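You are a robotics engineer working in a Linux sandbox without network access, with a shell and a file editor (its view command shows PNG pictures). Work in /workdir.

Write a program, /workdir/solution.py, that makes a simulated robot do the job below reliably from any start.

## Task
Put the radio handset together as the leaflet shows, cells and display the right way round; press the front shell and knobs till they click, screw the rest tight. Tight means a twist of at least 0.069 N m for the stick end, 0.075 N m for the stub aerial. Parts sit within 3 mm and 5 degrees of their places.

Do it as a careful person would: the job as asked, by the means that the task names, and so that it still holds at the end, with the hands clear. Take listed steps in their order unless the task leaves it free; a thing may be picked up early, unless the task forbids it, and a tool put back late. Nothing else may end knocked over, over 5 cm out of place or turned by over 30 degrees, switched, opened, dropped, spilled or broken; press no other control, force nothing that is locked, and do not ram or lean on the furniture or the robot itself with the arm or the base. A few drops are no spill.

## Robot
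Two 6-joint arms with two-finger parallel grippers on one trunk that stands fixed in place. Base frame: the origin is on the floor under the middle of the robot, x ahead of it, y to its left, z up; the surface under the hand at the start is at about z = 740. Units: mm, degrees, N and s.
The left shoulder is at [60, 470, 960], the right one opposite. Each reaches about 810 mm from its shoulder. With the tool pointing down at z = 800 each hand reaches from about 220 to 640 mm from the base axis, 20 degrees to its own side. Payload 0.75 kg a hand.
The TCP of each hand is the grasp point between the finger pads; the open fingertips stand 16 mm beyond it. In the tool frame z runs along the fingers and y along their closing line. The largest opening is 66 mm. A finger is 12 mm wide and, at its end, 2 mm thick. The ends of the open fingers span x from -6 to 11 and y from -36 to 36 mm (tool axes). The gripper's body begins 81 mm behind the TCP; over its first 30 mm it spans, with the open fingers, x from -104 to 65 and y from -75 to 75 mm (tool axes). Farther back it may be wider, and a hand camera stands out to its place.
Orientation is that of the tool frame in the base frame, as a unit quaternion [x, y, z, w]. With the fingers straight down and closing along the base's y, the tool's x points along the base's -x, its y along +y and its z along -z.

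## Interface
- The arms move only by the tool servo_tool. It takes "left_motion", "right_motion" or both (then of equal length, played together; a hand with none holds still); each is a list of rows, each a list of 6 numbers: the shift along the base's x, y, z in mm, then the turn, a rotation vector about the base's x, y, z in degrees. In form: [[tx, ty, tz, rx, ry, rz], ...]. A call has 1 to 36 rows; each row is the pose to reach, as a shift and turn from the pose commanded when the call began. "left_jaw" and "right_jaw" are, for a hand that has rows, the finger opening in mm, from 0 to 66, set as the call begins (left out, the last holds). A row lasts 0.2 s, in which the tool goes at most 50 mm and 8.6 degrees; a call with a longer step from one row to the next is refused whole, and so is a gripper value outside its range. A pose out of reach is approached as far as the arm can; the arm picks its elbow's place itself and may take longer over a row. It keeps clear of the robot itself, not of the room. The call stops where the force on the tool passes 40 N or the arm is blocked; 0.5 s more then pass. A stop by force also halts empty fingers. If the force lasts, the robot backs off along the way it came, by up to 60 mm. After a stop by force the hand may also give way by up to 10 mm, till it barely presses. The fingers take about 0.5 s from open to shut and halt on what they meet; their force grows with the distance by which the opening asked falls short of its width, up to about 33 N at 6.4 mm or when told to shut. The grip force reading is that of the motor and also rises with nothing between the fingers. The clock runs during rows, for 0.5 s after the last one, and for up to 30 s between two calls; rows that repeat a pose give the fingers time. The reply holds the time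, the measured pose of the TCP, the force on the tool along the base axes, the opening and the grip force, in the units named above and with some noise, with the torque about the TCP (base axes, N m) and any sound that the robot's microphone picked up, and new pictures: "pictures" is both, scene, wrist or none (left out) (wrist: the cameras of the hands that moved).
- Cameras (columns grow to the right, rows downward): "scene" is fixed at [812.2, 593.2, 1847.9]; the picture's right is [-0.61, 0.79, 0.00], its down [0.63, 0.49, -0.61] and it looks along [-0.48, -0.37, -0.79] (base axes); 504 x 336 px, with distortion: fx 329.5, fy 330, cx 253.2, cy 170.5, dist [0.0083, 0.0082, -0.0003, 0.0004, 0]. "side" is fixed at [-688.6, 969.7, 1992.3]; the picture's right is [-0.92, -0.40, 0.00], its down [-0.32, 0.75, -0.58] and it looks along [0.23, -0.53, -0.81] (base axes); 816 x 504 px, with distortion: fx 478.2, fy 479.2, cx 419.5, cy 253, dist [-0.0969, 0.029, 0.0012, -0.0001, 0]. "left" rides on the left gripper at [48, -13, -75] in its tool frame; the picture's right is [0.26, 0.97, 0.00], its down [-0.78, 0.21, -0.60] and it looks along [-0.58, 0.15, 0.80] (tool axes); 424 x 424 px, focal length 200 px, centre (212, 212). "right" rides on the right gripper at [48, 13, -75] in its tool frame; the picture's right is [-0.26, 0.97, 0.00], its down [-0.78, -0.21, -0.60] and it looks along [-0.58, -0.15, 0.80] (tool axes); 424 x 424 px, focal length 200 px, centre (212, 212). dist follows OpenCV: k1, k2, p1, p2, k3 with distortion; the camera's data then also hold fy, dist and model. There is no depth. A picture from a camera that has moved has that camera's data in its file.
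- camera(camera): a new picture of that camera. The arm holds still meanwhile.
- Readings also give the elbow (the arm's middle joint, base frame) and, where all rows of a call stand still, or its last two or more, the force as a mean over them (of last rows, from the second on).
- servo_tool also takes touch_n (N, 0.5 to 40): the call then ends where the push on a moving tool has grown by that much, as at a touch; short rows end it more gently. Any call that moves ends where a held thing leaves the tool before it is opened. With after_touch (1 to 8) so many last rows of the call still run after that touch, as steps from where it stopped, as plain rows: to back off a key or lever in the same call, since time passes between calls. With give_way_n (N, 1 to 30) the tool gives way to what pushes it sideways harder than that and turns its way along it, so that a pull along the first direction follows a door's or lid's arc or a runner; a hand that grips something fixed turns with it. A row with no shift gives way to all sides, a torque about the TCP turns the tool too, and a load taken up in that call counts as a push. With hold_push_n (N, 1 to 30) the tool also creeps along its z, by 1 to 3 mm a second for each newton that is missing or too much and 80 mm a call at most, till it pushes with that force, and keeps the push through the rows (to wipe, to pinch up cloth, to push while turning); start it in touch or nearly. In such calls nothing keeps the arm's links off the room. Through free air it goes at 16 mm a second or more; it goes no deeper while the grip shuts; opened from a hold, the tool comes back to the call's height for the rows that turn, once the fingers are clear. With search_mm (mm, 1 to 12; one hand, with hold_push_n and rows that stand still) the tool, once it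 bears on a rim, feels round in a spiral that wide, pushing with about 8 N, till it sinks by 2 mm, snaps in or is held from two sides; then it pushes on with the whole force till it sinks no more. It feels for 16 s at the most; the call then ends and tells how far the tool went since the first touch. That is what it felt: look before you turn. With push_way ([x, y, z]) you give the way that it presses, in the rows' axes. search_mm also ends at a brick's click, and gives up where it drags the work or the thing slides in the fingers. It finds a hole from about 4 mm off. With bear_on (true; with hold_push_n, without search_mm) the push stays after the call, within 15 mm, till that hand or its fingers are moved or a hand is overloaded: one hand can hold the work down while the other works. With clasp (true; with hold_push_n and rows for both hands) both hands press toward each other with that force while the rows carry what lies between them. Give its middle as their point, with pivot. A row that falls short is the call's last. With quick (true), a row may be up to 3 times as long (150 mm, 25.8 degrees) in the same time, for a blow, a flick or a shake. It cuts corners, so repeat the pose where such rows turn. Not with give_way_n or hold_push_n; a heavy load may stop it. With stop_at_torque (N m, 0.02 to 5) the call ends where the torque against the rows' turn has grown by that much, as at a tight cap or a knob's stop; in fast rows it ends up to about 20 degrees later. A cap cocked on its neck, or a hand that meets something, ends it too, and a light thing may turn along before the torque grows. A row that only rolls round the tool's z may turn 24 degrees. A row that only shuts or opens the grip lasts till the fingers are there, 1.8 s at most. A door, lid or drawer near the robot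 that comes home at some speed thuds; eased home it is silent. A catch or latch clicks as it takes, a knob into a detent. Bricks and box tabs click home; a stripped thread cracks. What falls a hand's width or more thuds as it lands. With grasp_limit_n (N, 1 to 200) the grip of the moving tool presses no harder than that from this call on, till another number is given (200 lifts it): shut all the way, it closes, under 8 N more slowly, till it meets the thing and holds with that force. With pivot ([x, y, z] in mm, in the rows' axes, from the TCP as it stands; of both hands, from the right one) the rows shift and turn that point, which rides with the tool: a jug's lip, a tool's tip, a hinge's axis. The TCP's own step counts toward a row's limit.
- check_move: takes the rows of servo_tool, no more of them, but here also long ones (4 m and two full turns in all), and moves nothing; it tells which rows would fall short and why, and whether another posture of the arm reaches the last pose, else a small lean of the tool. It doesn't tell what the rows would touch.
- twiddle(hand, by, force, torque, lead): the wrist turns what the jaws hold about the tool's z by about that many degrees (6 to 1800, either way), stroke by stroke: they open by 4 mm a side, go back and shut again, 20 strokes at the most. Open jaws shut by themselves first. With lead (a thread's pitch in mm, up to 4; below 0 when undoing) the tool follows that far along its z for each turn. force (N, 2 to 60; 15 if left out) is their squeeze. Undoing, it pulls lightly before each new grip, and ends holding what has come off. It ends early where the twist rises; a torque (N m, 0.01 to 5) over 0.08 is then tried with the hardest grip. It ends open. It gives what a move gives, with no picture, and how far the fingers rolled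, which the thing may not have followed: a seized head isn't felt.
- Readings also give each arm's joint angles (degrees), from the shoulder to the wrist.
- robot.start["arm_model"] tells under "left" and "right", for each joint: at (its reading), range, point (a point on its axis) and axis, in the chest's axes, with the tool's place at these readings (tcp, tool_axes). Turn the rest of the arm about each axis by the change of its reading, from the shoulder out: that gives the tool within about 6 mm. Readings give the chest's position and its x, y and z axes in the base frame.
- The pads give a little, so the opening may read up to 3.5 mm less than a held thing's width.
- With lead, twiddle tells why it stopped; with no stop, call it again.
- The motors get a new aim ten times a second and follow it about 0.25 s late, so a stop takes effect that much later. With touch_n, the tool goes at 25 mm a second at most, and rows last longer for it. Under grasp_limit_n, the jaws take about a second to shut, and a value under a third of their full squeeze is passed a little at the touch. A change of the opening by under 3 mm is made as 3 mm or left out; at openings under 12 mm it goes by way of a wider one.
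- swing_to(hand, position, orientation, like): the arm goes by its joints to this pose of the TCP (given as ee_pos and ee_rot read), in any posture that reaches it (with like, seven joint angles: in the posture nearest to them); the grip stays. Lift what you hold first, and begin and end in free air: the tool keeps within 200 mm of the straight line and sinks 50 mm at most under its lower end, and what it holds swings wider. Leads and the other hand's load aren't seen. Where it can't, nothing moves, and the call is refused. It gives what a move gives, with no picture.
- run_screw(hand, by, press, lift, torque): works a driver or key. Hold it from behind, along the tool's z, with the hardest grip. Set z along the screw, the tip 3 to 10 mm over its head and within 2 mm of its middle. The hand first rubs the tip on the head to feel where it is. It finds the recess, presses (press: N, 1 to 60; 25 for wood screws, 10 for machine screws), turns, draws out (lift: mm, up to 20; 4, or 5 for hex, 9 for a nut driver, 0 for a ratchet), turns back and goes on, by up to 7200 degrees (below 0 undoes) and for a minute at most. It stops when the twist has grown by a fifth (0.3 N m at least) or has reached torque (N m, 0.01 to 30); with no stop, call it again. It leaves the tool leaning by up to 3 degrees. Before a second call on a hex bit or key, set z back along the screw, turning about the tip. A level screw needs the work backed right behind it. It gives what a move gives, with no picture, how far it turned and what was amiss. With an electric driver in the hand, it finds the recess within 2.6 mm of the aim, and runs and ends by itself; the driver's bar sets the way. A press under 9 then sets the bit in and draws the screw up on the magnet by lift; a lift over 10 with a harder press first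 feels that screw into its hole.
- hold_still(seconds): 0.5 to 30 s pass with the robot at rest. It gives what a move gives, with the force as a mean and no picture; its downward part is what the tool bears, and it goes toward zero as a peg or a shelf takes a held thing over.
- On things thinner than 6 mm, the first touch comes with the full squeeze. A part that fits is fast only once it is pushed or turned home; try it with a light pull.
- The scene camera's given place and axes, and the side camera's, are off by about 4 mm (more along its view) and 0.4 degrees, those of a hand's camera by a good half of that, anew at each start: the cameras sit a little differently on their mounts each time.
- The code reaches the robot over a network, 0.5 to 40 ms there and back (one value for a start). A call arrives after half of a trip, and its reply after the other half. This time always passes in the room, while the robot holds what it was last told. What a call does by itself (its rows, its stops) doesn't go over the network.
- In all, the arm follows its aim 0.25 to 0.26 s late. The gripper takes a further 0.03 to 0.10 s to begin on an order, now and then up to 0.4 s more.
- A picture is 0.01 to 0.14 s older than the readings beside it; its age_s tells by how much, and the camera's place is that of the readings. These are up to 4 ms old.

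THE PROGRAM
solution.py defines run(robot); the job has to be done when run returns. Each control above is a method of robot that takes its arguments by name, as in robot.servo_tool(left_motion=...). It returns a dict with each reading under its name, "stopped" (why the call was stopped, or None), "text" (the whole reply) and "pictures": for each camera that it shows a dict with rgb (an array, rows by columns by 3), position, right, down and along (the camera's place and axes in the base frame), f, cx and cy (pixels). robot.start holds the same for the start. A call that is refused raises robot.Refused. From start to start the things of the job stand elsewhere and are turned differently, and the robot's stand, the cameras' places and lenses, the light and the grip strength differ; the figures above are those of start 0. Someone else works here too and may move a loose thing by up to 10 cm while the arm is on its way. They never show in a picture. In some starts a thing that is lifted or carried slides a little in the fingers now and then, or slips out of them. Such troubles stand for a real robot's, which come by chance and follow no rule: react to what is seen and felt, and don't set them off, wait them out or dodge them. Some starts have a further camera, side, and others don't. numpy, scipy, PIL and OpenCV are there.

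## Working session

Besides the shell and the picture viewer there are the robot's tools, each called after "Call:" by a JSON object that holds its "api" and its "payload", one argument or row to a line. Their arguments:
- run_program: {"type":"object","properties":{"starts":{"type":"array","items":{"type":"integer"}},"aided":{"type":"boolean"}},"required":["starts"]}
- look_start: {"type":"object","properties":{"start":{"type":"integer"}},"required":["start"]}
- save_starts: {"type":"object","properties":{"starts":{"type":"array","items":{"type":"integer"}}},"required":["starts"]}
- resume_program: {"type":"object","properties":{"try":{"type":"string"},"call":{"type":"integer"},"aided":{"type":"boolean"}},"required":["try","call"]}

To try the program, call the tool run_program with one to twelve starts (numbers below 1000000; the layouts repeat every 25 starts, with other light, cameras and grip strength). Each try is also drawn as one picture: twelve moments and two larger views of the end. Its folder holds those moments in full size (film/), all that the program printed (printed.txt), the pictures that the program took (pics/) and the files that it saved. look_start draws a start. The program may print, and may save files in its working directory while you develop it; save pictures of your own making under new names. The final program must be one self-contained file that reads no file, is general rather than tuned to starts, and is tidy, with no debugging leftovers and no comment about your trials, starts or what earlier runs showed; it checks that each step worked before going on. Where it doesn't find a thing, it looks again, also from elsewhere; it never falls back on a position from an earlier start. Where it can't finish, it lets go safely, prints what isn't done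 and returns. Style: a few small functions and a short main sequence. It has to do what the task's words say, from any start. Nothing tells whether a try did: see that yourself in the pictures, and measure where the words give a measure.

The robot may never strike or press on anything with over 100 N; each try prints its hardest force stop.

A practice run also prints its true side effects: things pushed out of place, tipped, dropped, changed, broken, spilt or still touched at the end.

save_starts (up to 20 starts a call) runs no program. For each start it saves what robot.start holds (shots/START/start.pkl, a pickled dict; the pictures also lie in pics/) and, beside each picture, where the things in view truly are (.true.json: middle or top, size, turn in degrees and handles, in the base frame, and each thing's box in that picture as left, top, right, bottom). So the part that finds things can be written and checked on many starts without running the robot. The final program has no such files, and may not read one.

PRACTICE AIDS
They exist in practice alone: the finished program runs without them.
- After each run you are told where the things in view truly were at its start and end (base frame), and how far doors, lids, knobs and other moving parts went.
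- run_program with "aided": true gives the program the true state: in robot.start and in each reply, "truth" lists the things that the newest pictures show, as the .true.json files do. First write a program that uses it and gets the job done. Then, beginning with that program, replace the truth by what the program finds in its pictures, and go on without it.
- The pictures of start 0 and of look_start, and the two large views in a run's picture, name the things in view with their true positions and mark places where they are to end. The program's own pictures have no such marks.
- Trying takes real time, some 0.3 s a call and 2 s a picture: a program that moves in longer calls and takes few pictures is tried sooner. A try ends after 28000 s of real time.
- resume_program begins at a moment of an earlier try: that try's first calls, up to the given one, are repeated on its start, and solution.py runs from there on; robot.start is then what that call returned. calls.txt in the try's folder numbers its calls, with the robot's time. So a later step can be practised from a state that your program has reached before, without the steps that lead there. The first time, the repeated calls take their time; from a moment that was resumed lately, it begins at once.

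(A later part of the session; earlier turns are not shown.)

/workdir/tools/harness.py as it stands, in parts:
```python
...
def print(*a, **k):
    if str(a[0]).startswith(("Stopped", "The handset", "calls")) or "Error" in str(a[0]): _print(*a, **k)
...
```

Call:
{"api": "run_program", "payload": {
  "starts": [508,500,501,502,503,504,505,506,507,509,510,511]
}}

```text
start 508: the program ran to its end; ended at 1942 s after 1027 calls; force stops 0; side effects: none; picture: runs/038_start508/film.png
truly, at the start (base frame, mm): handset cell middle [339.0, 192.0, 763.0], turned -12.0 degrees; handset cell middle [315.0, 28.0, 763.0], turned -166.0 degrees; radio module middle [529.0, -349.0, 763.0], turned 90.0 degrees; display unit middle [285.0, -54.0, 760.0], turned -21.0 degrees; toggle switch middle [591.0, -435.0, 778.0], turned -174.0 degrees; toggle switch middle [356.0, -193.0, 778.0], turned -107.0 degrees; toggle switch middle [287.0, -258.0, 764.0], turned -76.0 degrees; toggle switch middle [396.0, -397.0, 778.0], turned -27.0 degrees; potentiometer middle [422.0, -494.0, 760.0], turned 94.0 degrees; stick gimbal middle [626.0, -204.0, 775.0], turned 130.0 degrees; potentiometer middle [530.0, -481.0, 760.0], turned -72.0 degrees; stick gimbal middle [631.0, 35.0, 773.0], turned 13.0 degrees; trim knob middle [369.0, -354.0, 761.0], turned 55.0 degrees; stick end middle [362.0, -56.0, 761.0], turned -171.0 degrees; trim knob middle [361.0, -444.0, 761.0], turned 75.0 degrees; stick end middle [400.0, 23.0, 761.0], turned -137.0 degrees
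truly, at the end (base frame, mm): handset cell middle [447.0, 407.0, 753.0], turned 176.0 degrees; handset cell middle [353.0, 414.0, 753.0], turned 176.0 degrees; radio module middle [396.0, 344.0, 753.0], turned -4.0 degrees; display unit middle [398.0, 380.0, 757.0], turned 176.0 degrees; toggle switch middle [467.0, 307.0, 768.0], turned -94.0 degrees; toggle switch middle [443.0, 309.0, 768.0], turned 176.0 degrees; toggle switch middle [344.0, 316.0, 768.0], turned 86.0 degrees; toggle switch middle [320.0, 317.0, 768.0], turned -94.0 degrees; potentiometer middle [416.0, 311.0, 764.0], turned -4.0 degrees; stick gimbal middle [448.0, 355.0, 769.0], turned -4.0 degrees; stick gimbal middle [345.0, 361.0, 769.0], turned -94.0 degrees; trim knob middle [371.0, 314.0, 783.0], turned -18.0 degrees; trim knob middle [416.0, 311.0, 783.0], turned -164.0 degrees; stick end middle [448.0, 355.0, 796.0], turned 110.0 degrees; handset front shell middle [397.0, 366.0, 771.0], turned 176.0 degrees; stub aerial middle [392.0, 280.0, 809.0], turned -98.0 degrees
knob: it is not where it was
The handset is put together.

start 500: the program ran to its end; ended at 1692 s after 879 calls; force stops 0; side effects: none; picture: runs/038_start500/film.png
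truly, at the start (base frame, mm): handset cell middle [412.0, 392.0, 763.0], turned -80.0 degrees; handset cell middle [348.0, 268.0, 759.0], turned -20.0 degrees; radio module middle [419.0, -297.0, 749.0], turned 97.0 degrees; display unit middle [376.0, -15.0, 767.0], turned -57.0 degrees; toggle switch middle [335.0, 56.0, 764.0], turned 92.0 degrees; toggle switch middle [337.0, 131.0, 747.0], turned -147.0 degrees; toggle switch middle [347.0, -144.0, 764.0], turned 133.0 degrees; toggle switch middle [522.0, -153.0, 778.0], turned 70.0 degrees; potentiometer middle [386.0, 170.0, 774.0], turned 128.0 degrees; stick gimbal middle [654.0, -93.0, 779.0], turned 172.0 degrees; potentiometer middle [543.0, -83.0, 774.0], turned -120.0 degrees; stick gimbal middle [676.0, 103.0, 775.0], turned 45.0 degrees; trim knob middle [425.0, -95.0, 761.0], turned -6.0 degrees; stick end middle [369.0, -176.0, 761.0], turned -165.0 degrees; trim knob middle [411.0, -255.0, 747.0], turned -178.0 degrees; stick end middle [340.0, 179.0, 747.0], turned 165.0 degrees
truly, at the end (base frame, mm): handset cell middle [512.0, 594.0, 753.0], turned 84.0 degrees; handset cell middle [503.0, 500.0, 753.0], turned 84.0 degrees; radio module middle [441.0, 554.0, 753.0], turned -96.0 degrees; display unit middle [477.0, 550.0, 757.0], turned 84.0 degrees; toggle switch middle [402.0, 484.0, 768.0], turned 174.0 degrees; toggle switch middle [405.0, 508.0, 768.0], turned -6.0 degrees; toggle switch middle [414.0, 607.0, 768.0], turned 174.0 degrees; toggle switch middle [417.0, 631.0, 768.0], turned 84.0 degrees; potentiometer middle [411.0, 579.0, 764.0], turned 174.0 degrees; stick gimbal middle [450.0, 501.0, 769.0], turned 84.0 degrees; potentiometer middle [407.0, 535.0, 764.0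], turned -96.0 degrees; stick gimbal middle [460.0, 604.0, 769.0], turned 174.0 degrees; trim knob middle [407.0, 535.0, 783.0], turned 14.0 degrees; stick end middle [450.0, 501.0, 795.0], turned -153.0 degrees; trim knob middle [411.0, 579.0, 783.0], turned -70.0 degrees; stick end middle [460.0, 604.0, 795.0], turned -167.0 degrees
The handset is put together.

start 501: the program ran to its end; ended at 1853 s after 971 calls; force stops 0; side effects: none; picture: runs/038_start501/film.png
truly, at the start (base frame, mm): handset cell middle [422.0, 314.0, 763.0], turned -144.0 degrees; handset cell middle [439.0, 157.0, 763.0], turned 157.0 degrees; radio module middle [402.0, 31.0, 759.0], turned 54.0 degrees; display unit middle [575.0, -181.0, 767.0], turned 68.0 degrees; toggle switch middle [636.0, -240.0, 778.0], turned -71.0 degrees; toggle switch middle [533.0, -249.0, 778.0], turned -111.0 degrees; toggle switch middle [370.0, -262.0, 747.0], turned -72.0 degrees; toggle switch middle [678.0, -289.0, 778.0], turned 95.0 degrees; potentiometer middle [621.0, -341.0, 747.0], turned 34.0 degrees; stick gimbal middle [740.0, -263.0, 772.0], turned -141.0 degrees; potentiometer middle [396.0, -109.0, 760.0], turned -171.0 degrees; stick gimbal middle [729.0, -158.0, 774.0], turned 20.0 degrees; trim knob middle [460.0, -209.0, 761.0], turned -90.0 degrees; stick end middle [541.0, -130.0, 761.0], turned -44.0 degrees; trim knob middle [472.0, -279.0, 761.0], turned 114.0 degrees; stick end middle [443.0, 74.0, 761.0], turned -54.0 degrees
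truly, at the end (base frame, mm): handset cell middle [423.0, 578.0, 753.0], turned -88.0 degrees; handset cell middle [427.0, 484.0, 753.0], turned -88.0 degrees; radio module middle [492.0, 534.0, 753.0], turned -88.0 degrees; display unit middle [456.0, 533.0, 757.0], turned -88.0 degrees; toggle switch middle [521.0, 609.0, 768.0], turned 2.0 degrees; toggle switch middle [522.0, 585.0, 768.0], turned -88.0 degrees; toggle switch middle [526.0, 486.0, 768.0], turned -88.0 degrees; toggle switch middle [527.0, 462.0, 768.0], turned -88.0 degrees; potentiometer middle [523.0, 557.0, 764.0], turned 2.0 degrees; stick gimbal middle [476.0, 586.0, 769.0], turned 2.0 degrees; potentiometer middle [525.0, 513.0, 764.0], turned 92.0 degrees; stick gimbal middle [480.0, 482.0, 769.0], turned -178.0 degrees; trim knob middle [523.0, 557.0, 783.0], turned -51.0 degrees; stick end middle [476.0, 586.0, 795.0], turned 21.0 degrees; trim knob middle [525.0, 513.0, 783.0], turned -25.0 degrees; stick end middle [480.0, 482.0, 796.0], turned -154.0 degrees
potentiometer: it is not where it was
The handset is put together.

start 502: the program ran to its end; ended at 1930 s after 1020 calls; force stops 0; side effects: none; picture: runs/038_start502/film.png
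truly, at the start (base frame, mm): handset cell middle [383.0, 492.0, 749.0], turned -31.0 degrees; handset cell middle [316.0, 293.0, 763.0], turned -126.0 degrees; radio module middle [316.0, -56.0, 763.0], turned -101.0 degrees; display unit middle [534.0, -277.0, 754.0], turned 161.0 degrees; toggle switch middle [334.0, 142.0, 778.0], turned 81.0 degrees; toggle switch middle [282.0, 6.0, 764.0], turned 135.0 degrees; toggle switch middle [419.0, -75.0, 778.0], turned -21.0 degrees; toggle switch middle [496.0, -149.0, 778.0], turned 177.0 degrees; potentiometer middle [427.0, 208.0, 774.0], turned 94.0 degrees; stick gimbal middle [551.0, -130.0, 779.0], turned 52.0 degrees; potentiometer middle [391.0, -294.0, 760.0], turned 147.0 degrees; stick gimbal middle [603.0, 54.0, 779.0], turned 85.0 degrees; trim knob middle [382.0, -207.0, 761.0], turned -115.0 degrees; stick end middle [293.0, 51.0, 749.0], turned 166.0 degrees; trim knob middle [382.0, -267.0, 748.0], turned -13.0 degrees; stick end middle [369.0, 346.0, 761.0], turned 20.0 degrees
truly, at the end (base frame, mm): handset cell middle [475.0, 488.0, 753.0], turned 37.0 degrees; handset cell middle [550.0, 545.0, 753.0], turned 37.0 degrees; radio module middle [472.0, 569.0, 753.0], turned -143.0 degrees; display unit middle [494.0, 541.0, 757.0], turned 37.0 degrees; toggle switch middle [394.0, 550.0, 768.0], turned -142.0 degrees; toggle switch middle [413.0, 565.0, 768.0], turned 127.0 degrees; toggle switch middle [493.0, 625.0, 768.0], turned 37.0 degrees; toggle switch middle [512.0, 640.0, 768.0], turned -143.0 degrees; potentiometer middle [435.0, 582.0, 764.0], turned 37.0 degrees; stick gimbal middle [439.0, 527.0, 769.0], turned -53.0 degrees; potentiometer middle [470.0, 608.0, 764.0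], turned 127.0 degrees; stick gimbal middle [522.0, 590.0, 769.0], turned -143.0 degrees; trim knob middle [435.0, 582.0, 783.0], turned -57.0 degrees; stick end middle [439.0, 527.0, 795.0], turned -95.0 degrees; trim knob middle [470.0, 608.0, 783.0], turned -71.0 degrees; stick end middle [522.0, 590.0, 796.0], turned 161.0 degrees
knob: it does not go into its seat
The handset is put together.

start 503: the program ran to its end; ended at 1805 s after 951 calls; force stops 0; side effects: none; picture: runs/038_start503/film.png
truly, at the start (base frame, mm): handset cell middle [348.0, 296.0, 763.0], turned 143.0 degrees; handset cell middle [332.0, 119.0, 763.0], turned 112.0 degrees; radio module middle [292.0, -321.0, 756.0], turned -13.0 degrees; display unit middle [567.0, -338.0, 767.0], turned -9.0 degrees; toggle switch middle [425.0, -170.0, 778.0], turned -76.0 degrees; toggle switch middle [394.0, 150.0, 778.0], turned -82.0 degrees; toggle switch middle [471.0, -207.0, 778.0], turned 92.0 degrees; toggle switch middle [292.0, -170.0, 764.0], turned -137.0 degrees; potentiometer middle [350.0, -132.0, 774.0], turned -54.0 degrees; stick gimbal middle [598.0, -122.0, 779.0], turned 5.0 degrees; potentiometer middle [348.0, -395.0, 760.0], turned -135.0 degrees; stick gimbal middle [629.0, -196.0, 774.0], turned -158.0 degrees; trim knob middle [360.0, -259.0, 761.0], turned -90.0 degrees; stick end middle [488.0, -127.0, 761.0], turned 89.0 degrees; trim knob middle [360.0, -306.0, 761.0], turned -90.0 degrees; stick end middle [290.0, -7.0, 747.0], turned -120.0 degrees
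truly, at the end (base frame, mm): handset cell middle [451.0, 540.0, 753.0], turned 178.0 degrees; handset cell middle [357.0, 543.0, 753.0], turned 178.0 degrees; radio module middle [402.0, 475.0, 753.0], turned 178.0 degrees; display unit middle [403.0, 511.0, 757.0], turned 178.0 degrees; toggle switch middle [475.0, 441.0, 768.0], turned -92.0 degrees; toggle switch middle [451.0, 442.0, 768.0], turned -92.0 degrees; toggle switch middle [351.0, 445.0, 768.0], turned -2.0 degrees; toggle switch middle [327.0, 446.0, 768.0], turned 178.0 degrees; potentiometer middle [423.0, 443.0, 764.0], turned 178.0 degrees; stick gimbal middle [455.0, 488.0, 769.0], turned -2.0 degrees; potentiometer middle [379.0, 444.0, 764.0], turned 88.0 degrees; stick gimbal middle [351.0, 491.0, 769.0], turned -92.0 degrees; trim knob middle [423.0, 443.0, 783.0], turned 88.0 degrees; trim knob middle [379.0, 444.0, 783.0], turned -71.0 degrees; stick end middle [455.0, 488.0, 795.0], turned 108.0 degrees; handset front shell middle [403.0, 497.0, 771.0], turned 178.0 degrees
knob: it is not where it was
The handset is put together.

start 504: the program ran to its end; ended at 1826 s after 960 calls; force stops 0; side effects: none; picture: runs/038_start504/film.png
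truly, at the start (base frame, mm): handset cell middle [322.0, 287.0, 749.0], turned 118.0 degrees; handset cell middle [370.0, 226.0, 763.0], turned 147.0 degrees; radio module middle [529.0, -316.0, 749.0], turned -3.0 degrees; display unit middle [575.0, -318.0, 753.0], turned 85.0 degrees; toggle switch middle [656.0, -327.0, 747.0], turned -171.0 degrees; toggle switch middle [386.0, -24.0, 778.0], turned 60.0 degrees; toggle switch middle [346.0, -58.0, 764.0], turned 25.0 degrees; toggle switch middle [418.0, 117.0, 778.0], turned -36.0 degrees; potentiometer middle [339.0, -251.0, 747.0], turned 152.0 degrees; stick gimbal middle [681.0, 51.0, 772.0], turned 1.0 degrees; potentiometer middle [373.0, -117.0, 774.0], turned 65.0 degrees; stick gimbal middle [673.0, -83.0, 775.0], turned -145.0 degrees; trim knob middle [410.0, -209.0, 761.0], turned -90.0 degrees; stick end middle [519.0, -102.0, 761.0], turned 76.0 degrees; trim knob middle [414.0, -276.0, 761.0], turned -102.0 degrees; stick end middle [330.0, -314.0, 747.0], turned -144.0 degrees
truly, at the end (base frame, mm): handset cell middle [484.0, 585.0, 753.0], turned 180.0 degrees; handset cell middle [391.0, 586.0, 753.0], turned 180.0 degrees; radio module middle [437.0, 518.0, 753.0], turned 180.0 degrees; display unit middle [437.0, 554.0, 757.0], turned 180.0 degrees; toggle switch middle [511.0, 486.0, 768.0], turned 0.0 degrees; toggle switch middle [487.0, 486.0, 768.0], turned 0.0 degrees; toggle switch middle [387.0, 486.0, 768.0], turned 0.0 degrees; toggle switch middle [363.0, 487.0, 768.0], turned -90.0 degrees; potentiometer middle [415.0, 486.0, 764.0], turned 90.0 degrees; stick gimbal middle [489.0, 532.0, 769.0], turned -90.0 degrees; potentiometer middle [459.0, 486.0, 764.0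], turned 180.0 degrees; stick gimbal middle [385.0, 532.0, 769.0], turned 0.0 degrees; trim knob middle [459.0, 486.0, 783.0], turned -139.0 degrees; stick end middle [385.0, 532.0, 796.0], turned 155.0 degrees; trim knob middle [415.0, 486.0, 783.0], turned -162.0 degrees; stick end middle [489.0, 532.0, 795.0], turned -149.0 degrees
back shell: stopped in row 7 (left hand): the held thing left the tool
The handset is put together.

start 505: the program ran to its end; ended at 1623 s after 861 calls; force stops 0; side effects: none; picture: runs/038_start505/film.png
truly, at the start (base frame, mm): handset cell middle [416.0, 383.0, 749.0], turned -156.0 degrees; handset cell middle [419.0, 262.0, 763.0], turned -77.0 degrees; radio module middle [432.0, -156.0, 763.0], turned 59.0 degrees; display unit middle [380.0, -48.0, 767.0], turned 153.0 degrees; toggle switch middle [554.0, -326.0, 764.0], turned -169.0 degrees; toggle switch middle [351.0, 34.0, 764.0], turned 179.0 degrees; toggle switch middle [504.0, -108.0, 778.0], turned 107.0 degrees; toggle switch middle [445.0, -201.0, 778.0], turned 121.0 degrees; potentiometer middle [332.0, 104.0, 747.0], turned -149.0 degrees; stick gimbal middle [631.0, -148.0, 779.0], turned -139.0 degrees; potentiometer middle [338.0, -137.0, 747.0], turned -121.0 degrees; stick gimbal middle [707.0, -261.0, 765.0], turned 154.0 degrees; trim knob middle [394.0, -217.0, 761.0], turned -89.0 degrees; stick end middle [335.0, -168.0, 747.0], turned -77.0 degrees; trim knob middle [400.0, -286.0, 761.0], turned 15.0 degrees; stick end middle [346.0, 309.0, 749.0], turned -143.0 degrees
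truly, at the end (base frame, mm): handset cell middle [485.0, 572.0, 753.0], turned -170.0 degrees; radio module middle [451.0, 498.0, 753.0], turned -170.0 degrees; display unit middle [445.0, 533.0, 757.0], turned -170.0 degrees; toggle switch middle [529.0, 479.0, 768.0], turned 100.0 degrees; toggle switch middle [506.0, 475.0, 768.0], turned -170.0 degrees; toggle switch middle [408.0, 457.0, 768.0], turned -80.0 degrees; toggle switch middle [384.0, 453.0, 768.0], turned -170.0 degrees; stick gimbal middle [500.0, 521.0, 769.0], turned -170.0 degrees; potentiometer middle [435.0, 463.0, 764.0], turned 10.0 degrees; stick gimbal middle [397.0, 502.0, 769.0], turned -80.0 degrees; trim knob middle [478.0, 470.0, 783.0], turned -127.0 degrees; stick end middle [397.0, 502.0, 796.0], turned 16.0 degrees; trim knob middle [435.0, 463.0, 783.0], turned 147.0 degrees; stick end middle [500.0, 521.0, 795.0], turned -173.0 degrees; handset front shell middle [447.0, 520.0, 771.0], turned -170.0 degrees; stub aerial middle [463.0, 435.0, 809.0], turned -120.0 degrees
The handset is put together.

start 506: the program ran to its end; ended at 1822 s after 949 calls; force stops 0; side effects: none; picture: runs/038_start506/film.png
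truly, at the start (base frame, mm): handset cell middle [338.0, 276.0, 749.0], turned -146.0 degrees; handset cell middle [402.0, -14.0, 763.0], turned 175.0 degrees; radio module middle [673.0, -434.0, 758.0], turned -63.0 degrees; display unit middle [337.0, -278.0, 760.0], turned -136.0 degrees; toggle switch middle [507.0, -285.0, 778.0], turned -112.0 degrees; toggle switch middle [492.0, -367.0, 778.0], turned 112.0 degrees; toggle switch middle [413.0, -486.0, 764.0], turned -100.0 degrees; toggle switch middle [453.0, -230.0, 778.0], turned 88.0 degrees; potentiometer middle [388.0, -232.0, 774.0], turned 127.0 degrees; stick gimbal middle [606.0, -427.0, 779.0], turned -106.0 degrees; potentiometer middle [485.0, -234.0, 774.0], turned 92.0 degrees; stick gimbal middle [674.0, -117.0, 775.0], turned 70.0 degrees; trim knob middle [415.0, -389.0, 761.0], turned -14.0 degrees; stick end middle [346.0, -393.0, 747.0], turned 159.0 degrees; trim knob middle [397.0, -436.0, 761.0], turned 79.0 degrees; stick end middle [332.0, 109.0, 747.0], turned 180.0 degrees
truly, at the end (base frame, mm): handset cell middle [467.0, 297.0, 753.0], turned 33.0 degrees; handset cell middle [546.0, 348.0, 753.0], turned 33.0 degrees; radio module middle [471.0, 378.0, 753.0], turned 33.0 degrees; display unit middle [490.0, 348.0, 757.0], turned 33.0 degrees; toggle switch middle [391.0, 365.0, 768.0], turned 123.0 degrees; toggle switch middle [411.0, 378.0, 768.0], turned 123.0 degrees; toggle switch middle [495.0, 432.0, 768.0], turned 33.0 degrees; toggle switch middle [516.0, 445.0, 768.0], turned 123.0 degrees; potentiometer middle [435.0, 393.0, 764.0], turned 33.0 degrees; stick gimbal middle [434.0, 338.0, 769.0], turned -147.0 degrees; potentiometer middle [472.0, 417.0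, 764.0], turned 123.0 degrees; stick gimbal middle [522.0, 395.0, 769.0], turned -148.0 degrees; trim knob middle [472.0, 417.0, 783.0], turned -163.0 degrees; stick end middle [434.0, 338.0, 796.0], turned 73.0 degrees; trim knob middle [435.0, 393.0, 783.0], turned 135.0 degrees; stick end middle [522.0, 395.0, 795.0], turned 136.0 degrees
The handset is put together.

start 507: the program ran to its end; ended at 1754 s after 942 calls; force stops 0; side effects: none; picture: runs/038_start507/film.png
truly, at the start (base frame, mm): handset cell middle [363.0, 200.0, 763.0], turned -179.0 degrees; handset cell middle [336.0, 116.0, 763.0], turned 114.0 degrees; radio module middle [524.0, -253.0, 763.0], turned 16.0 degrees; display unit middle [325.0, -109.0, 767.0], turned -63.0 degrees; toggle switch middle [294.0, -234.0, 764.0], turned -133.0 degrees; toggle switch middle [391.0, 100.0, 778.0], turned 65.0 degrees; toggle switch middle [437.0, -378.0, 764.0], turned 133.0 degrees; toggle switch middle [504.0, -343.0, 778.0], turned -104.0 degrees; potentiometer middle [412.0, 133.0, 774.0], turned 86.0 degrees; stick gimbal middle [593.0, -277.0, 779.0], turned 28.0 degrees; potentiometer middle [542.0, -342.0, 774.0], turned -122.0 degrees; stick gimbal middle [608.0, -49.0, 779.0], turned 33.0 degrees; trim knob middle [360.0, -200.0, 761.0], turned 180.0 degrees; stick end middle [293.0, -171.0, 749.0], turned -150.0 degrees; trim knob middle [345.0, -311.0, 761.0], turned -31.0 degrees; stick end middle [326.0, -277.0, 761.0], turned 144.0 degrees
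truly, at the end (base frame, mm): handset cell middle [362.0, 515.0, 753.0], turned -180.0 degrees; handset cell middle [455.0, 515.0, 753.0], turned -180.0 degrees; radio module middle [408.0, 449.0, 753.0], turned -180.0 degrees; display unit middle [408.0, 485.0, 757.0], turned 180.0 degrees; toggle switch middle [483.0, 417.0, 768.0], turned 90.0 degrees; toggle switch middle [459.0, 417.0, 768.0], turned 90.0 degrees; toggle switch middle [359.0, 416.0, 768.0], turned -90.0 degrees; toggle switch middle [335.0, 417.0, 768.0], turned 90.0 degrees; stick gimbal middle [461.0, 463.0, 769.0], turned 0.0 degrees; potentiometer middle [387.0, 416.0, 764.0], turned 90.0 degrees; stick gimbal middle [356.0, 463.0, 769.0], turned 90.0 degrees; trim knob middle [430.0, 417.0, 783.0], turned -68.0 degrees; trim knob middle [387.0, 416.0, 783.0], turned 118.0 degrees; stick end middle [461.0, 463.0, 795.0], turned 135.0 degrees; handset front shell middle [409.0, 471.0, 771.0], turned -180.0 degrees; stub aerial middle [409.0, 385.0, 809.0], turned -111.0 degrees
The handset is put together.

start 509: the program ran to its end; ended at 2025 s after 1058 calls; force stops 0; side effects: none; picture: runs/038_start509/film.png
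truly, at the start (base frame, mm): handset cell middle [379.0, 172.0, 749.0], turned -91.0 degrees; handset cell middle [465.0, 103.0, 763.0], turned 90.0 degrees; radio module middle [412.0, -221.0, 763.0], turned 12.0 degrees; display unit middle [394.0, -134.0, 762.0], turned -47.0 degrees; toggle switch middle [509.0, -392.0, 778.0], turned -37.0 degrees; toggle switch middle [597.0, 51.0, 778.0], turned -51.0 degrees; toggle switch middle [715.0, -408.0, 764.0], turned 76.0 degrees; toggle switch middle [616.0, -420.0, 764.0], turned -121.0 degrees; potentiometer middle [451.0, 23.0, 774.0], turned 37.0 degrees; stick gimbal middle [699.0, -238.0, 779.0], turned 41.0 degrees; potentiometer middle [474.0, -425.0, 760.0], turned 119.0 degrees; stick gimbal middle [748.0, -351.0, 765.0], turned -59.0 degrees; trim knob middle [459.0, -343.0, 761.0], turned -28.0 degrees; stick end middle [570.0, 94.0, 761.0], turned -128.0 degrees; trim knob middle [447.0, -387.0, 761.0], turned -48.0 degrees; stick end middle [415.0, 68.0, 761.0], turned 140.0 degrees
truly, at the end (base frame, mm): handset cell middle [541.0, 384.0, 753.0], turned 9.0 degrees; handset cell middle [448.0, 369.0, 753.0], turned 9.0 degrees; radio module middle [484.0, 443.0, 753.0], turned 9.0 degrees; display unit middle [490.0, 407.0, 757.0], turned 9.0 degrees; toggle switch middle [406.0, 463.0, 768.0], turned 9.0 degrees; toggle switch middle [429.0, 467.0, 768.0], turned 9.0 degrees; toggle switch middle [528.0, 482.0, 768.0], turned -81.0 degrees; toggle switch middle [552.0, 486.0, 768.0], turned -171.0 degrees; potentiometer middle [457.0, 471.0, 764.0], turned 99.0 degrees; stick gimbal middle [435.0, 421.0, 769.0], turned -171.0 degrees; potentiometer middle [500.0, 478.0, 764.0], turned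 -171.0 degrees; stick gimbal middle [537.0, 437.0, 769.0], turned -81.0 degrees; trim knob middle [500.0, 478.0, 783.0], turned 72.0 degrees; stick end middle [537.0, 437.0, 795.0], turned -59.0 degrees; trim knob middle [457.0, 471.0, 783.0], turned -99.0 degrees; stick end middle [435.0, 421.0, 796.0], turned 41.0 degrees
cell: stopped in row 4 (left hand): the held thing left the tool
red gimbal: something is in the way
The handset is put together.

start 510: the program ran to its end; ended at 1905 s after 984 calls; force stops 0; side effects: none; picture: runs/038_start510/film.png
truly, at the start (base frame, mm): handset cell middle [317.0, 181.0, 749.0], turned -111.0 degrees; handset cell middle [443.0, 72.0, 763.0], turned -165.0 degrees; radio module middle [539.0, -229.0, 763.0], turned -172.0 degrees; display unit middle [608.0, -412.0, 761.0], turned 139.0 degrees; toggle switch middle [347.0, -140.0, 764.0], turned -61.0 degrees; toggle switch middle [407.0, -407.0, 764.0], turned -127.0 degrees; toggle switch middle [375.0, -244.0, 778.0], turned 89.0 degrees; toggle switch middle [325.0, -283.0, 764.0], turned -49.0 degrees; potentiometer middle [330.0, -49.0, 760.0], turned 34.0 degrees; stick gimbal middle [688.0, -375.0, 772.0], turned -11.0 degrees; potentiometer middle [552.0, -424.0, 747.0], turned -101.0 degrees; stick gimbal middle [675.0, -59.0, 774.0], turned 179.0 degrees; trim knob middle [439.0, -242.0, 761.0], turned 7.0 degrees; stick end middle [333.0, 58.0, 747.0], turned -147.0 degrees; trim knob middle [422.0, -341.0, 761.0], turned -69.0 degrees; stick end middle [476.0, -419.0, 747.0], turned -164.0 degrees
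truly, at the end (base frame, mm): handset cell middle [524.0, 395.0, 753.0], turned 20.0 degrees; handset cell middle [436.0, 364.0, 753.0], turned 20.0 degrees; radio module middle [458.0, 443.0, 753.0], turned 20.0 degrees; display unit middle [470.0, 409.0, 757.0], turned 20.0 degrees; toggle switch middle [377.0, 447.0, 768.0], turned -160.0 degrees; toggle switch middle [399.0, 455.0, 768.0], turned 20.0 degrees; toggle switch middle [493.0, 489.0, 768.0], turned -70.0 degrees; toggle switch middle [516.0, 498.0, 768.0], turned 20.0 degrees; potentiometer middle [426.0, 465.0, 764.0], turned 110.0 degrees; stick gimbal middle [413.0, 412.0, 769.0], turned 20.0 degrees; potentiometer middle [467.0, 480.0, 764.0], turned 20.0 degrees; stick gimbal middle [511.0, 447.0, 769.0], turned 110.0 degrees; trim knob middle [426.0, 465.0, 783.0], turned -74.0 degrees; stick end middle [511.0, 447.0, 795.0], turned 117.0 degrees; trim knob middle [467.0, 480.0, 783.0], turned 56.0 degrees; stick end middle [413.0, 412.0, 796.0], turned -46.0 degrees
The handset is put together.

start 511: the program ran to its end; ended at 1999 s after 1017 calls; force stops 0; side effects: none; picture: runs/038_start511/film.png
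truly, at the start (base frame, mm): handset cell middle [459.0, 284.0, 756.0], turned 117.0 degrees; handset cell middle [390.0, 131.0, 763.0], turned 113.0 degrees; radio module middle [458.0, -358.0, 763.0], turned -28.0 degrees; display unit middle [547.0, -445.0, 753.0], turned 75.0 degrees; toggle switch middle [346.0, -383.0, 764.0], turned -138.0 degrees; toggle switch middle [364.0, -148.0, 778.0], turned -167.0 degrees; toggle switch middle [425.0, -421.0, 764.0], turned -42.0 degrees; toggle switch middle [409.0, -184.0, 778.0], turned 149.0 degrees; potentiometer middle [465.0, -293.0, 774.0], turned -139.0 degrees; stick gimbal middle [679.0, -176.0, 774.0], turned 130.0 degrees; potentiometer middle [688.0, -393.0, 760.0], turned -61.0 degrees; stick gimbal middle [694.0, -340.0, 765.0], turned -12.0 degrees; trim knob middle [420.0, -276.0, 761.0], turned -10.0 degrees; stick end middle [370.0, 239.0, 761.0], turned -38.0 degrees; trim knob middle [410.0, -356.0, 761.0], turned -90.0 degrees; stick end middle [332.0, -38.0, 747.0], turned 171.0 degrees
truly, at the end (base frame, mm): handset cell middle [440.0, 367.0, 753.0], turned 17.0 degrees; handset cell middle [529.0, 395.0, 753.0], turned 17.0 degrees; radio module middle [465.0, 445.0, 753.0], turned 17.0 degrees; display unit middle [475.0, 411.0, 757.0], turned 18.0 degrees; toggle switch middle [384.0, 454.0, 768.0], turned -73.0 degrees; toggle switch middle [408.0, 461.0, 768.0], turned -73.0 degrees; toggle switch middle [503.0, 491.0, 768.0], turned -73.0 degrees; toggle switch middle [526.0, 498.0, 768.0], turned 108.0 degrees; potentiometer middle [434.0, 470.0, 764.0], turned -163.0 degrees; stick gimbal middle [419.0, 417.0, 769.0], turned 17.0 degrees; potentiometer middle [476.0,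 482.0, 764.0], turned -73.0 degrees; stick gimbal middle [519.0, 448.0, 769.0], turned 17.0 degrees; trim knob middle [434.0, 470.0, 783.0], turned 133.0 degrees; stick end middle [419.0, 417.0, 796.0], turned -117.0 degrees; trim knob middle [476.0, 482.0, 783.0], turned 112.0 degrees; handset front shell middle [471.0, 424.0, 771.0], turned 18.0 degrees
cell: it is not in its seat
The handset is put together.
```

```bash
cd /workdir; ls runs/038_start500 runs/038_start500/film; ls runs/038_start500/pics | tail -5; tail -5 runs/038_start500/calls.txt | cut -c1-300
```

```text
runs/038_start500:
calls.txt
film
film.png
pics
printed.txt
solution.py

runs/038_start500/film:
00_0s.png
01_40s.png
02_121s.png
03_182s.png
04_263s.png
05_413s.png
06_574s.png
07_875s.png
08_1023s.png
09_1198s.png
10_1475s.png
11_1692s.png
871_left.png
885_left.json
885_left.png
935_left.json
935_left.png
875 1681.1 s camera
876 1682.8 s servo_tool
877 1683.6 s swing_to
878 1691.2 s servo_tool
879 1691.9 s swing_to
```

View /workdir/runs/038_start500/film.png

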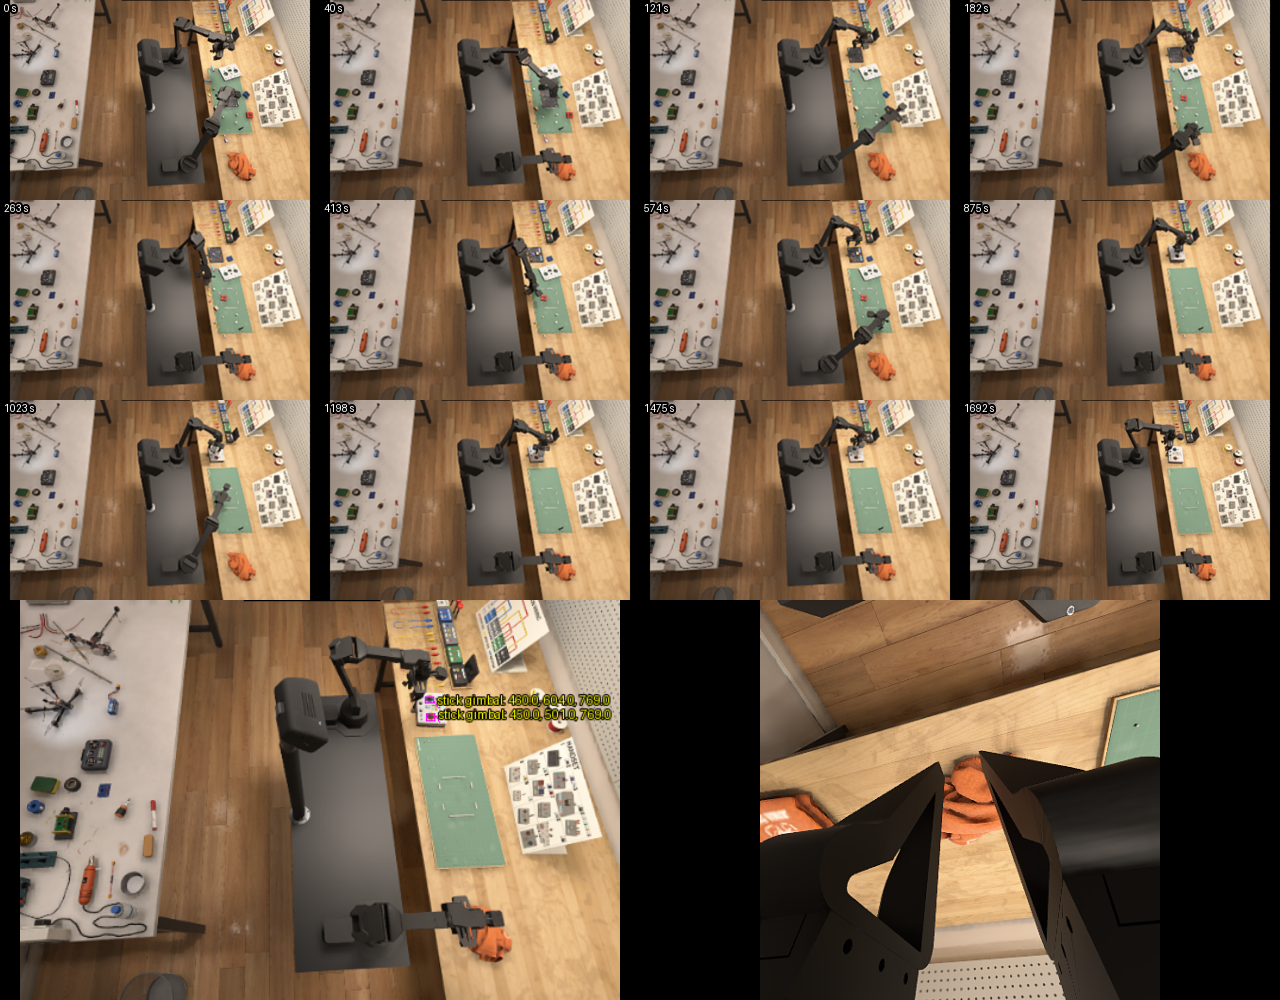

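```bash
cd /workdir; python - <<'E'
import cv2,numpy as np
ims=[]
for f in ['start0/pics/000_right.png','start0/pics/000_left.png']:
    ims.append(cv2.resize(cv2.imread(f),None,fx=1.8,fy=1.8,interpolation=cv2.INTER_CUBIC))
cv2.imwrite('v/a.png',np.hstack(ims))
ims=[]
for s in (501,503,505,507,508,511):
    im=cv2.imread(f'runs/038_start{s}/film.png'); ims.append(im[600:1000,20:620])
cv2.imwrite('v/b.png',np.vstack([np.hstack(ims[:3]),np.hstack(ims[3:])]))
E
ls start0/pics; ls shots | head -40 | tr '\n' ' '; cat shots/0/pics/*scene*.true.json | head -c 2500
```

```text
000_left.json
000_left.png
000_right.json
000_right.png
000_scene.json
000_scene.png
000_side.json
000_side.png
0 1 10 11 12 13 14 15 16 17 18 19 2 20 21 22 23 24 25 26 3 4 5 50 6 7 8 9 {"time_s": 0.0, "things": [{"name": "handset cell", "centre": [412.0, 392.0, 763.0], "size": [65.0, 18.0, 18.0], "yaw": -80.0, "tilt": 22, "foot_top_z": [751.0, 775.0], "box": [268, 254, 287, 267]}, {"name": "handset cell", "centre": [348.0, 268.0, 759.0], "size": [65.0, 18.0, 18.0], "yaw": -20.0, "tilt": 21, "foot_top_z": [739.0, 779.0], "box": [252, 222, 269, 233]}, {"name": "radio module", "centre": [419.0, -297.0, 749.0], "size": [32.0, 24.0, 19.0], "yaw": 97.0, "tilt": 0, "foot_top_z": [740.0, 759.0], "box": [138, 162, 148, 171]}, {"name": "display unit", "centre": [376.0, -15.0, 767.0], "size": [40.0, 28.0, 27.0], "yaw": -57.0, "tilt": 0, "foot_top_z": [754.0, 781.0], "box": [192, 186, 204, 197]}, {"name": "toggle switch", "centre": [335.0, 56.0, 764.0], "size": [14.0, 14.0, 47.0], "yaw": 92.0, "tilt": 0, "foot_top_z": [740.0, 787.0], "box": [217, 191, 221, 200]}, {"name": "toggle switch", "centre": [337.0, 131.0, 747.0], "size": [14.0, 14.0, 47.0], "yaw": -147.0, "tilt": 90, "foot_top_z": [740.0, 754.0], "box": [227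, 204, 239, 210]}, {"name": "toggle switch", "centre": [347.0, -144.0, 764.0], "size": [14.0, 14.0, 47.0], "yaw": 133.0, "tilt": 0, "foot_top_z": [740.0, 787.0], "box": [178, 167, 183, 176]}, {"name": "toggle switch", "centre": [522.0, -153.0, 778.0], "size": [14.0, 14.0, 47.0], "yaw": 70.0, "tilt": 0, "foot_top_z": [754.0, 801.0], "box": [143, 193, 149, 202]}, {"name": "potentiometer", "centre": [386.0, 170.0, 774.0], "size": [14.0, 14.0, 39.0], "yaw": 128.0, "tilt": 0, "foot_top_z": [754.0, 793.0], "box": [230, 215, 234, 222]}, {"name": "stick gimbal", "centre": [654.0, -93.0, 779.0], "size": [50.0, 50.0, 49.0], "yaw": 172.0, "tilt": 0, "foot_top_z": [754.0, 803.0], "box": [119, 221, 139, 242]}, {"name": "potentiometer", "centre": [543.0, -83.0, 774.0], "size": [14.0, 14.0, 39.0], "yaw": -120.0, "tilt": 0, "foot_top_z": [754.0, 793.0], "box": [151, 207, 157, 215]}, {"name": "stick gimbal", "centre": [676.0, 103.0, 775.0], "size": [50.0, 50.0, 49.0], "yaw": 45.0, "tilt": 18, "foot_top_z": [740.0, 809.0], "box": [154, 260, 172, 278]}, {"name": "trim knob", "centre": [425.0, -95.0, 761.0], "size": [16.0, 16.0, 14.0], "yaw": -6.0, "tilt": 0, "foot_top_z": [754.0, 768.0]}, {"name": "stick end", "centre": [369.0, -176.0, 761.0], "size": [14.0, 14.0, 18.0], "yaw": -165.0, "tilt": 90, "foot_top_z": [753.0, 769.0]}, {"name": "trim knob", "centre": [411.0, -255.0, 747.0], "size": [16.0, 16.0, 14.0], "yaw": -178.0, "tilt": 0, "foot_top_z": [740.0,
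```

View /workdir/v/a.png

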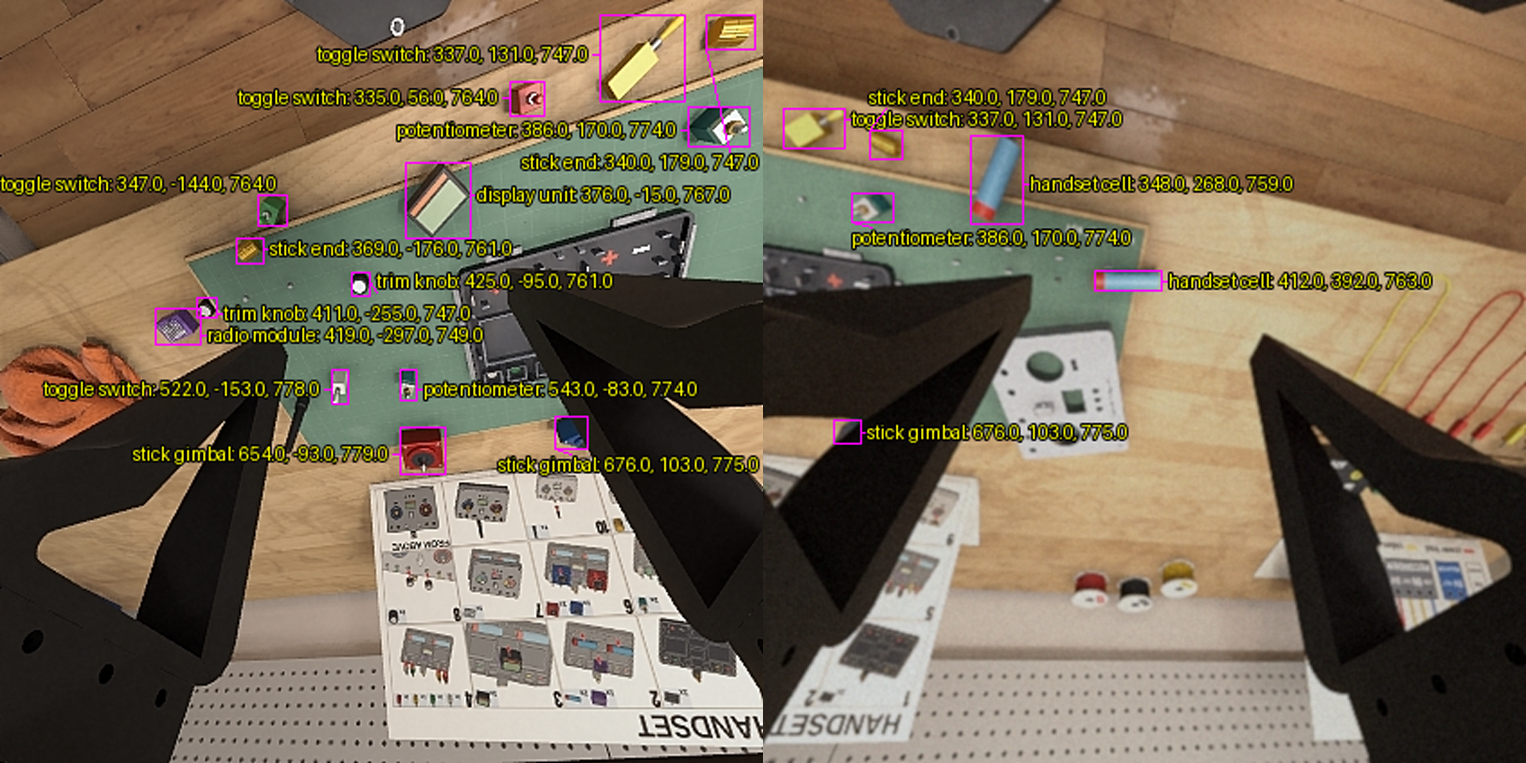

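View /workdir/v/b.png

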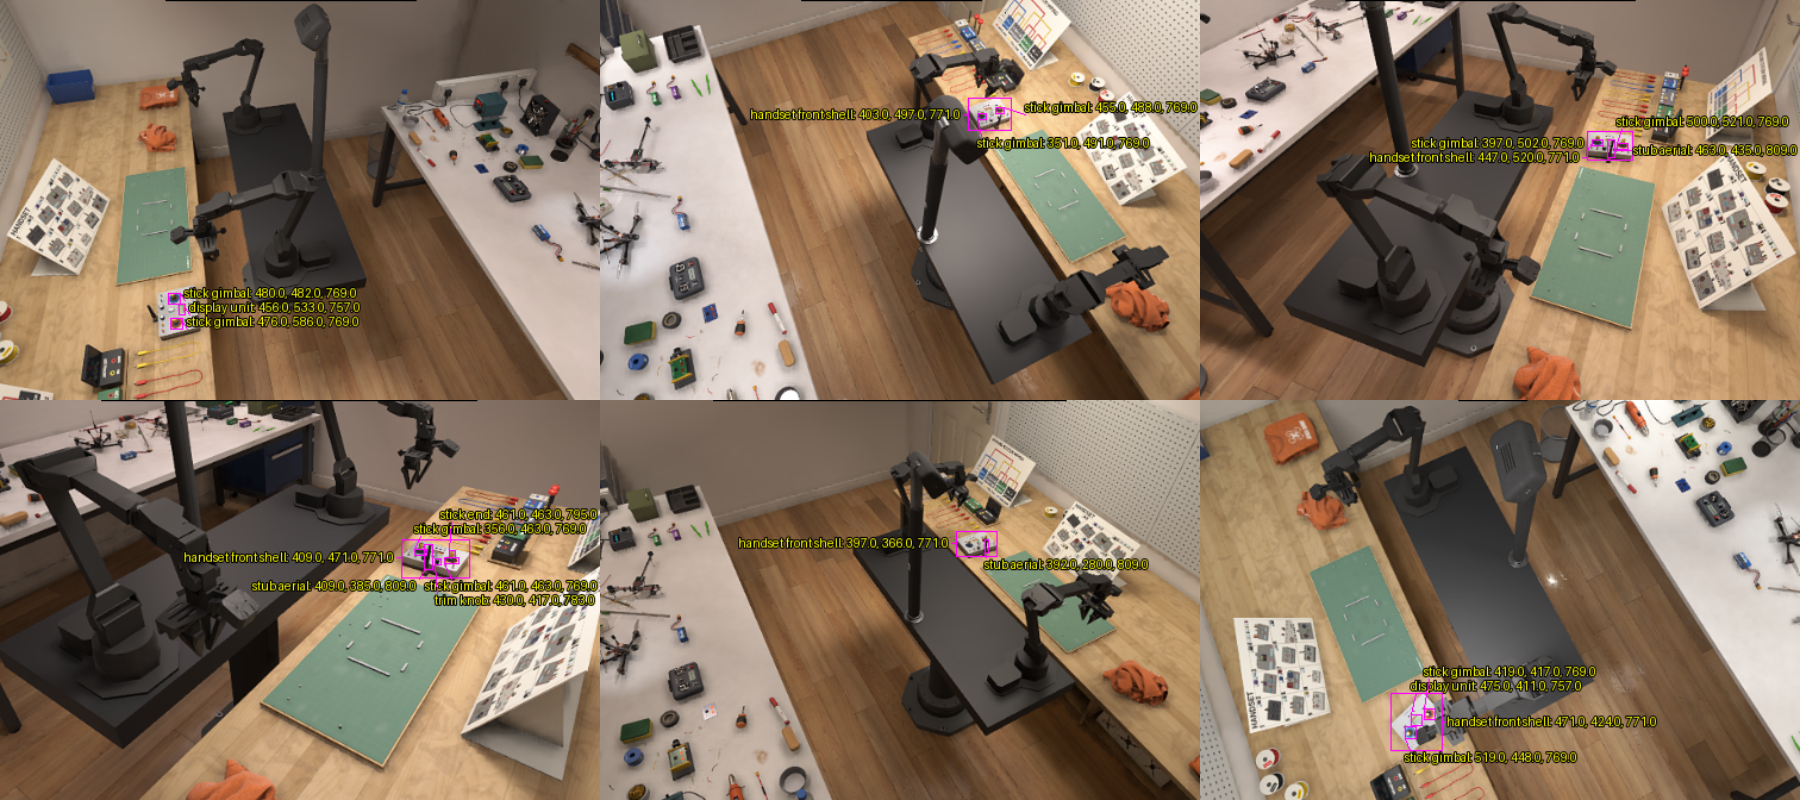

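```bash
cd /workdir; cat shots/*/pics/*.true.json | grep -o '"name": "[^"]*"' | sort | uniq -c; python - <<'E'
import cv2,numpy as np,glob
ims=[]
for s in range(500,512):
    fs=sorted(glob.glob(f'runs/038_start{s}/pics/*_left.png'),key=lambda f:int(f.split('/')[-1].split('_')[0]))
    im=cv2.imread(fs[-1]); cv2.putText(im,f'{s} {fs[-1].split("/")[-1]}',(5,18),0,.6,(0,255,255),2); ims.append(im)
    if s==500: print(len(fs),[f.split('/')[-1] for f in fs][-12:])
cv2.imwrite('v/a.png',np.vstack([np.hstack(ims[i:i+4]) for i in (0,4,8)]))
E
```

```text
    112 "name": "display unit"
      4 "name": "handset back shell"
    224 "name": "handset cell"
     24 "name": "handset front shell"
    220 "name": "potentiometer"
    112 "name": "radio module"
    208 "name": "stick end"
    224 "name": "stick gimbal"
     24 "name": "stub aerial"
    444 "name": "toggle switch"
    196 "name": "trim knob"
88 ['686_left.png', '737_left.png', '742_left.png', '758_left.png', '760_left.png', '768_left.png', '784_left.png', '840_left.png', '860_left.png', '871_left.png', '885_left.png', '935_left.png']
```

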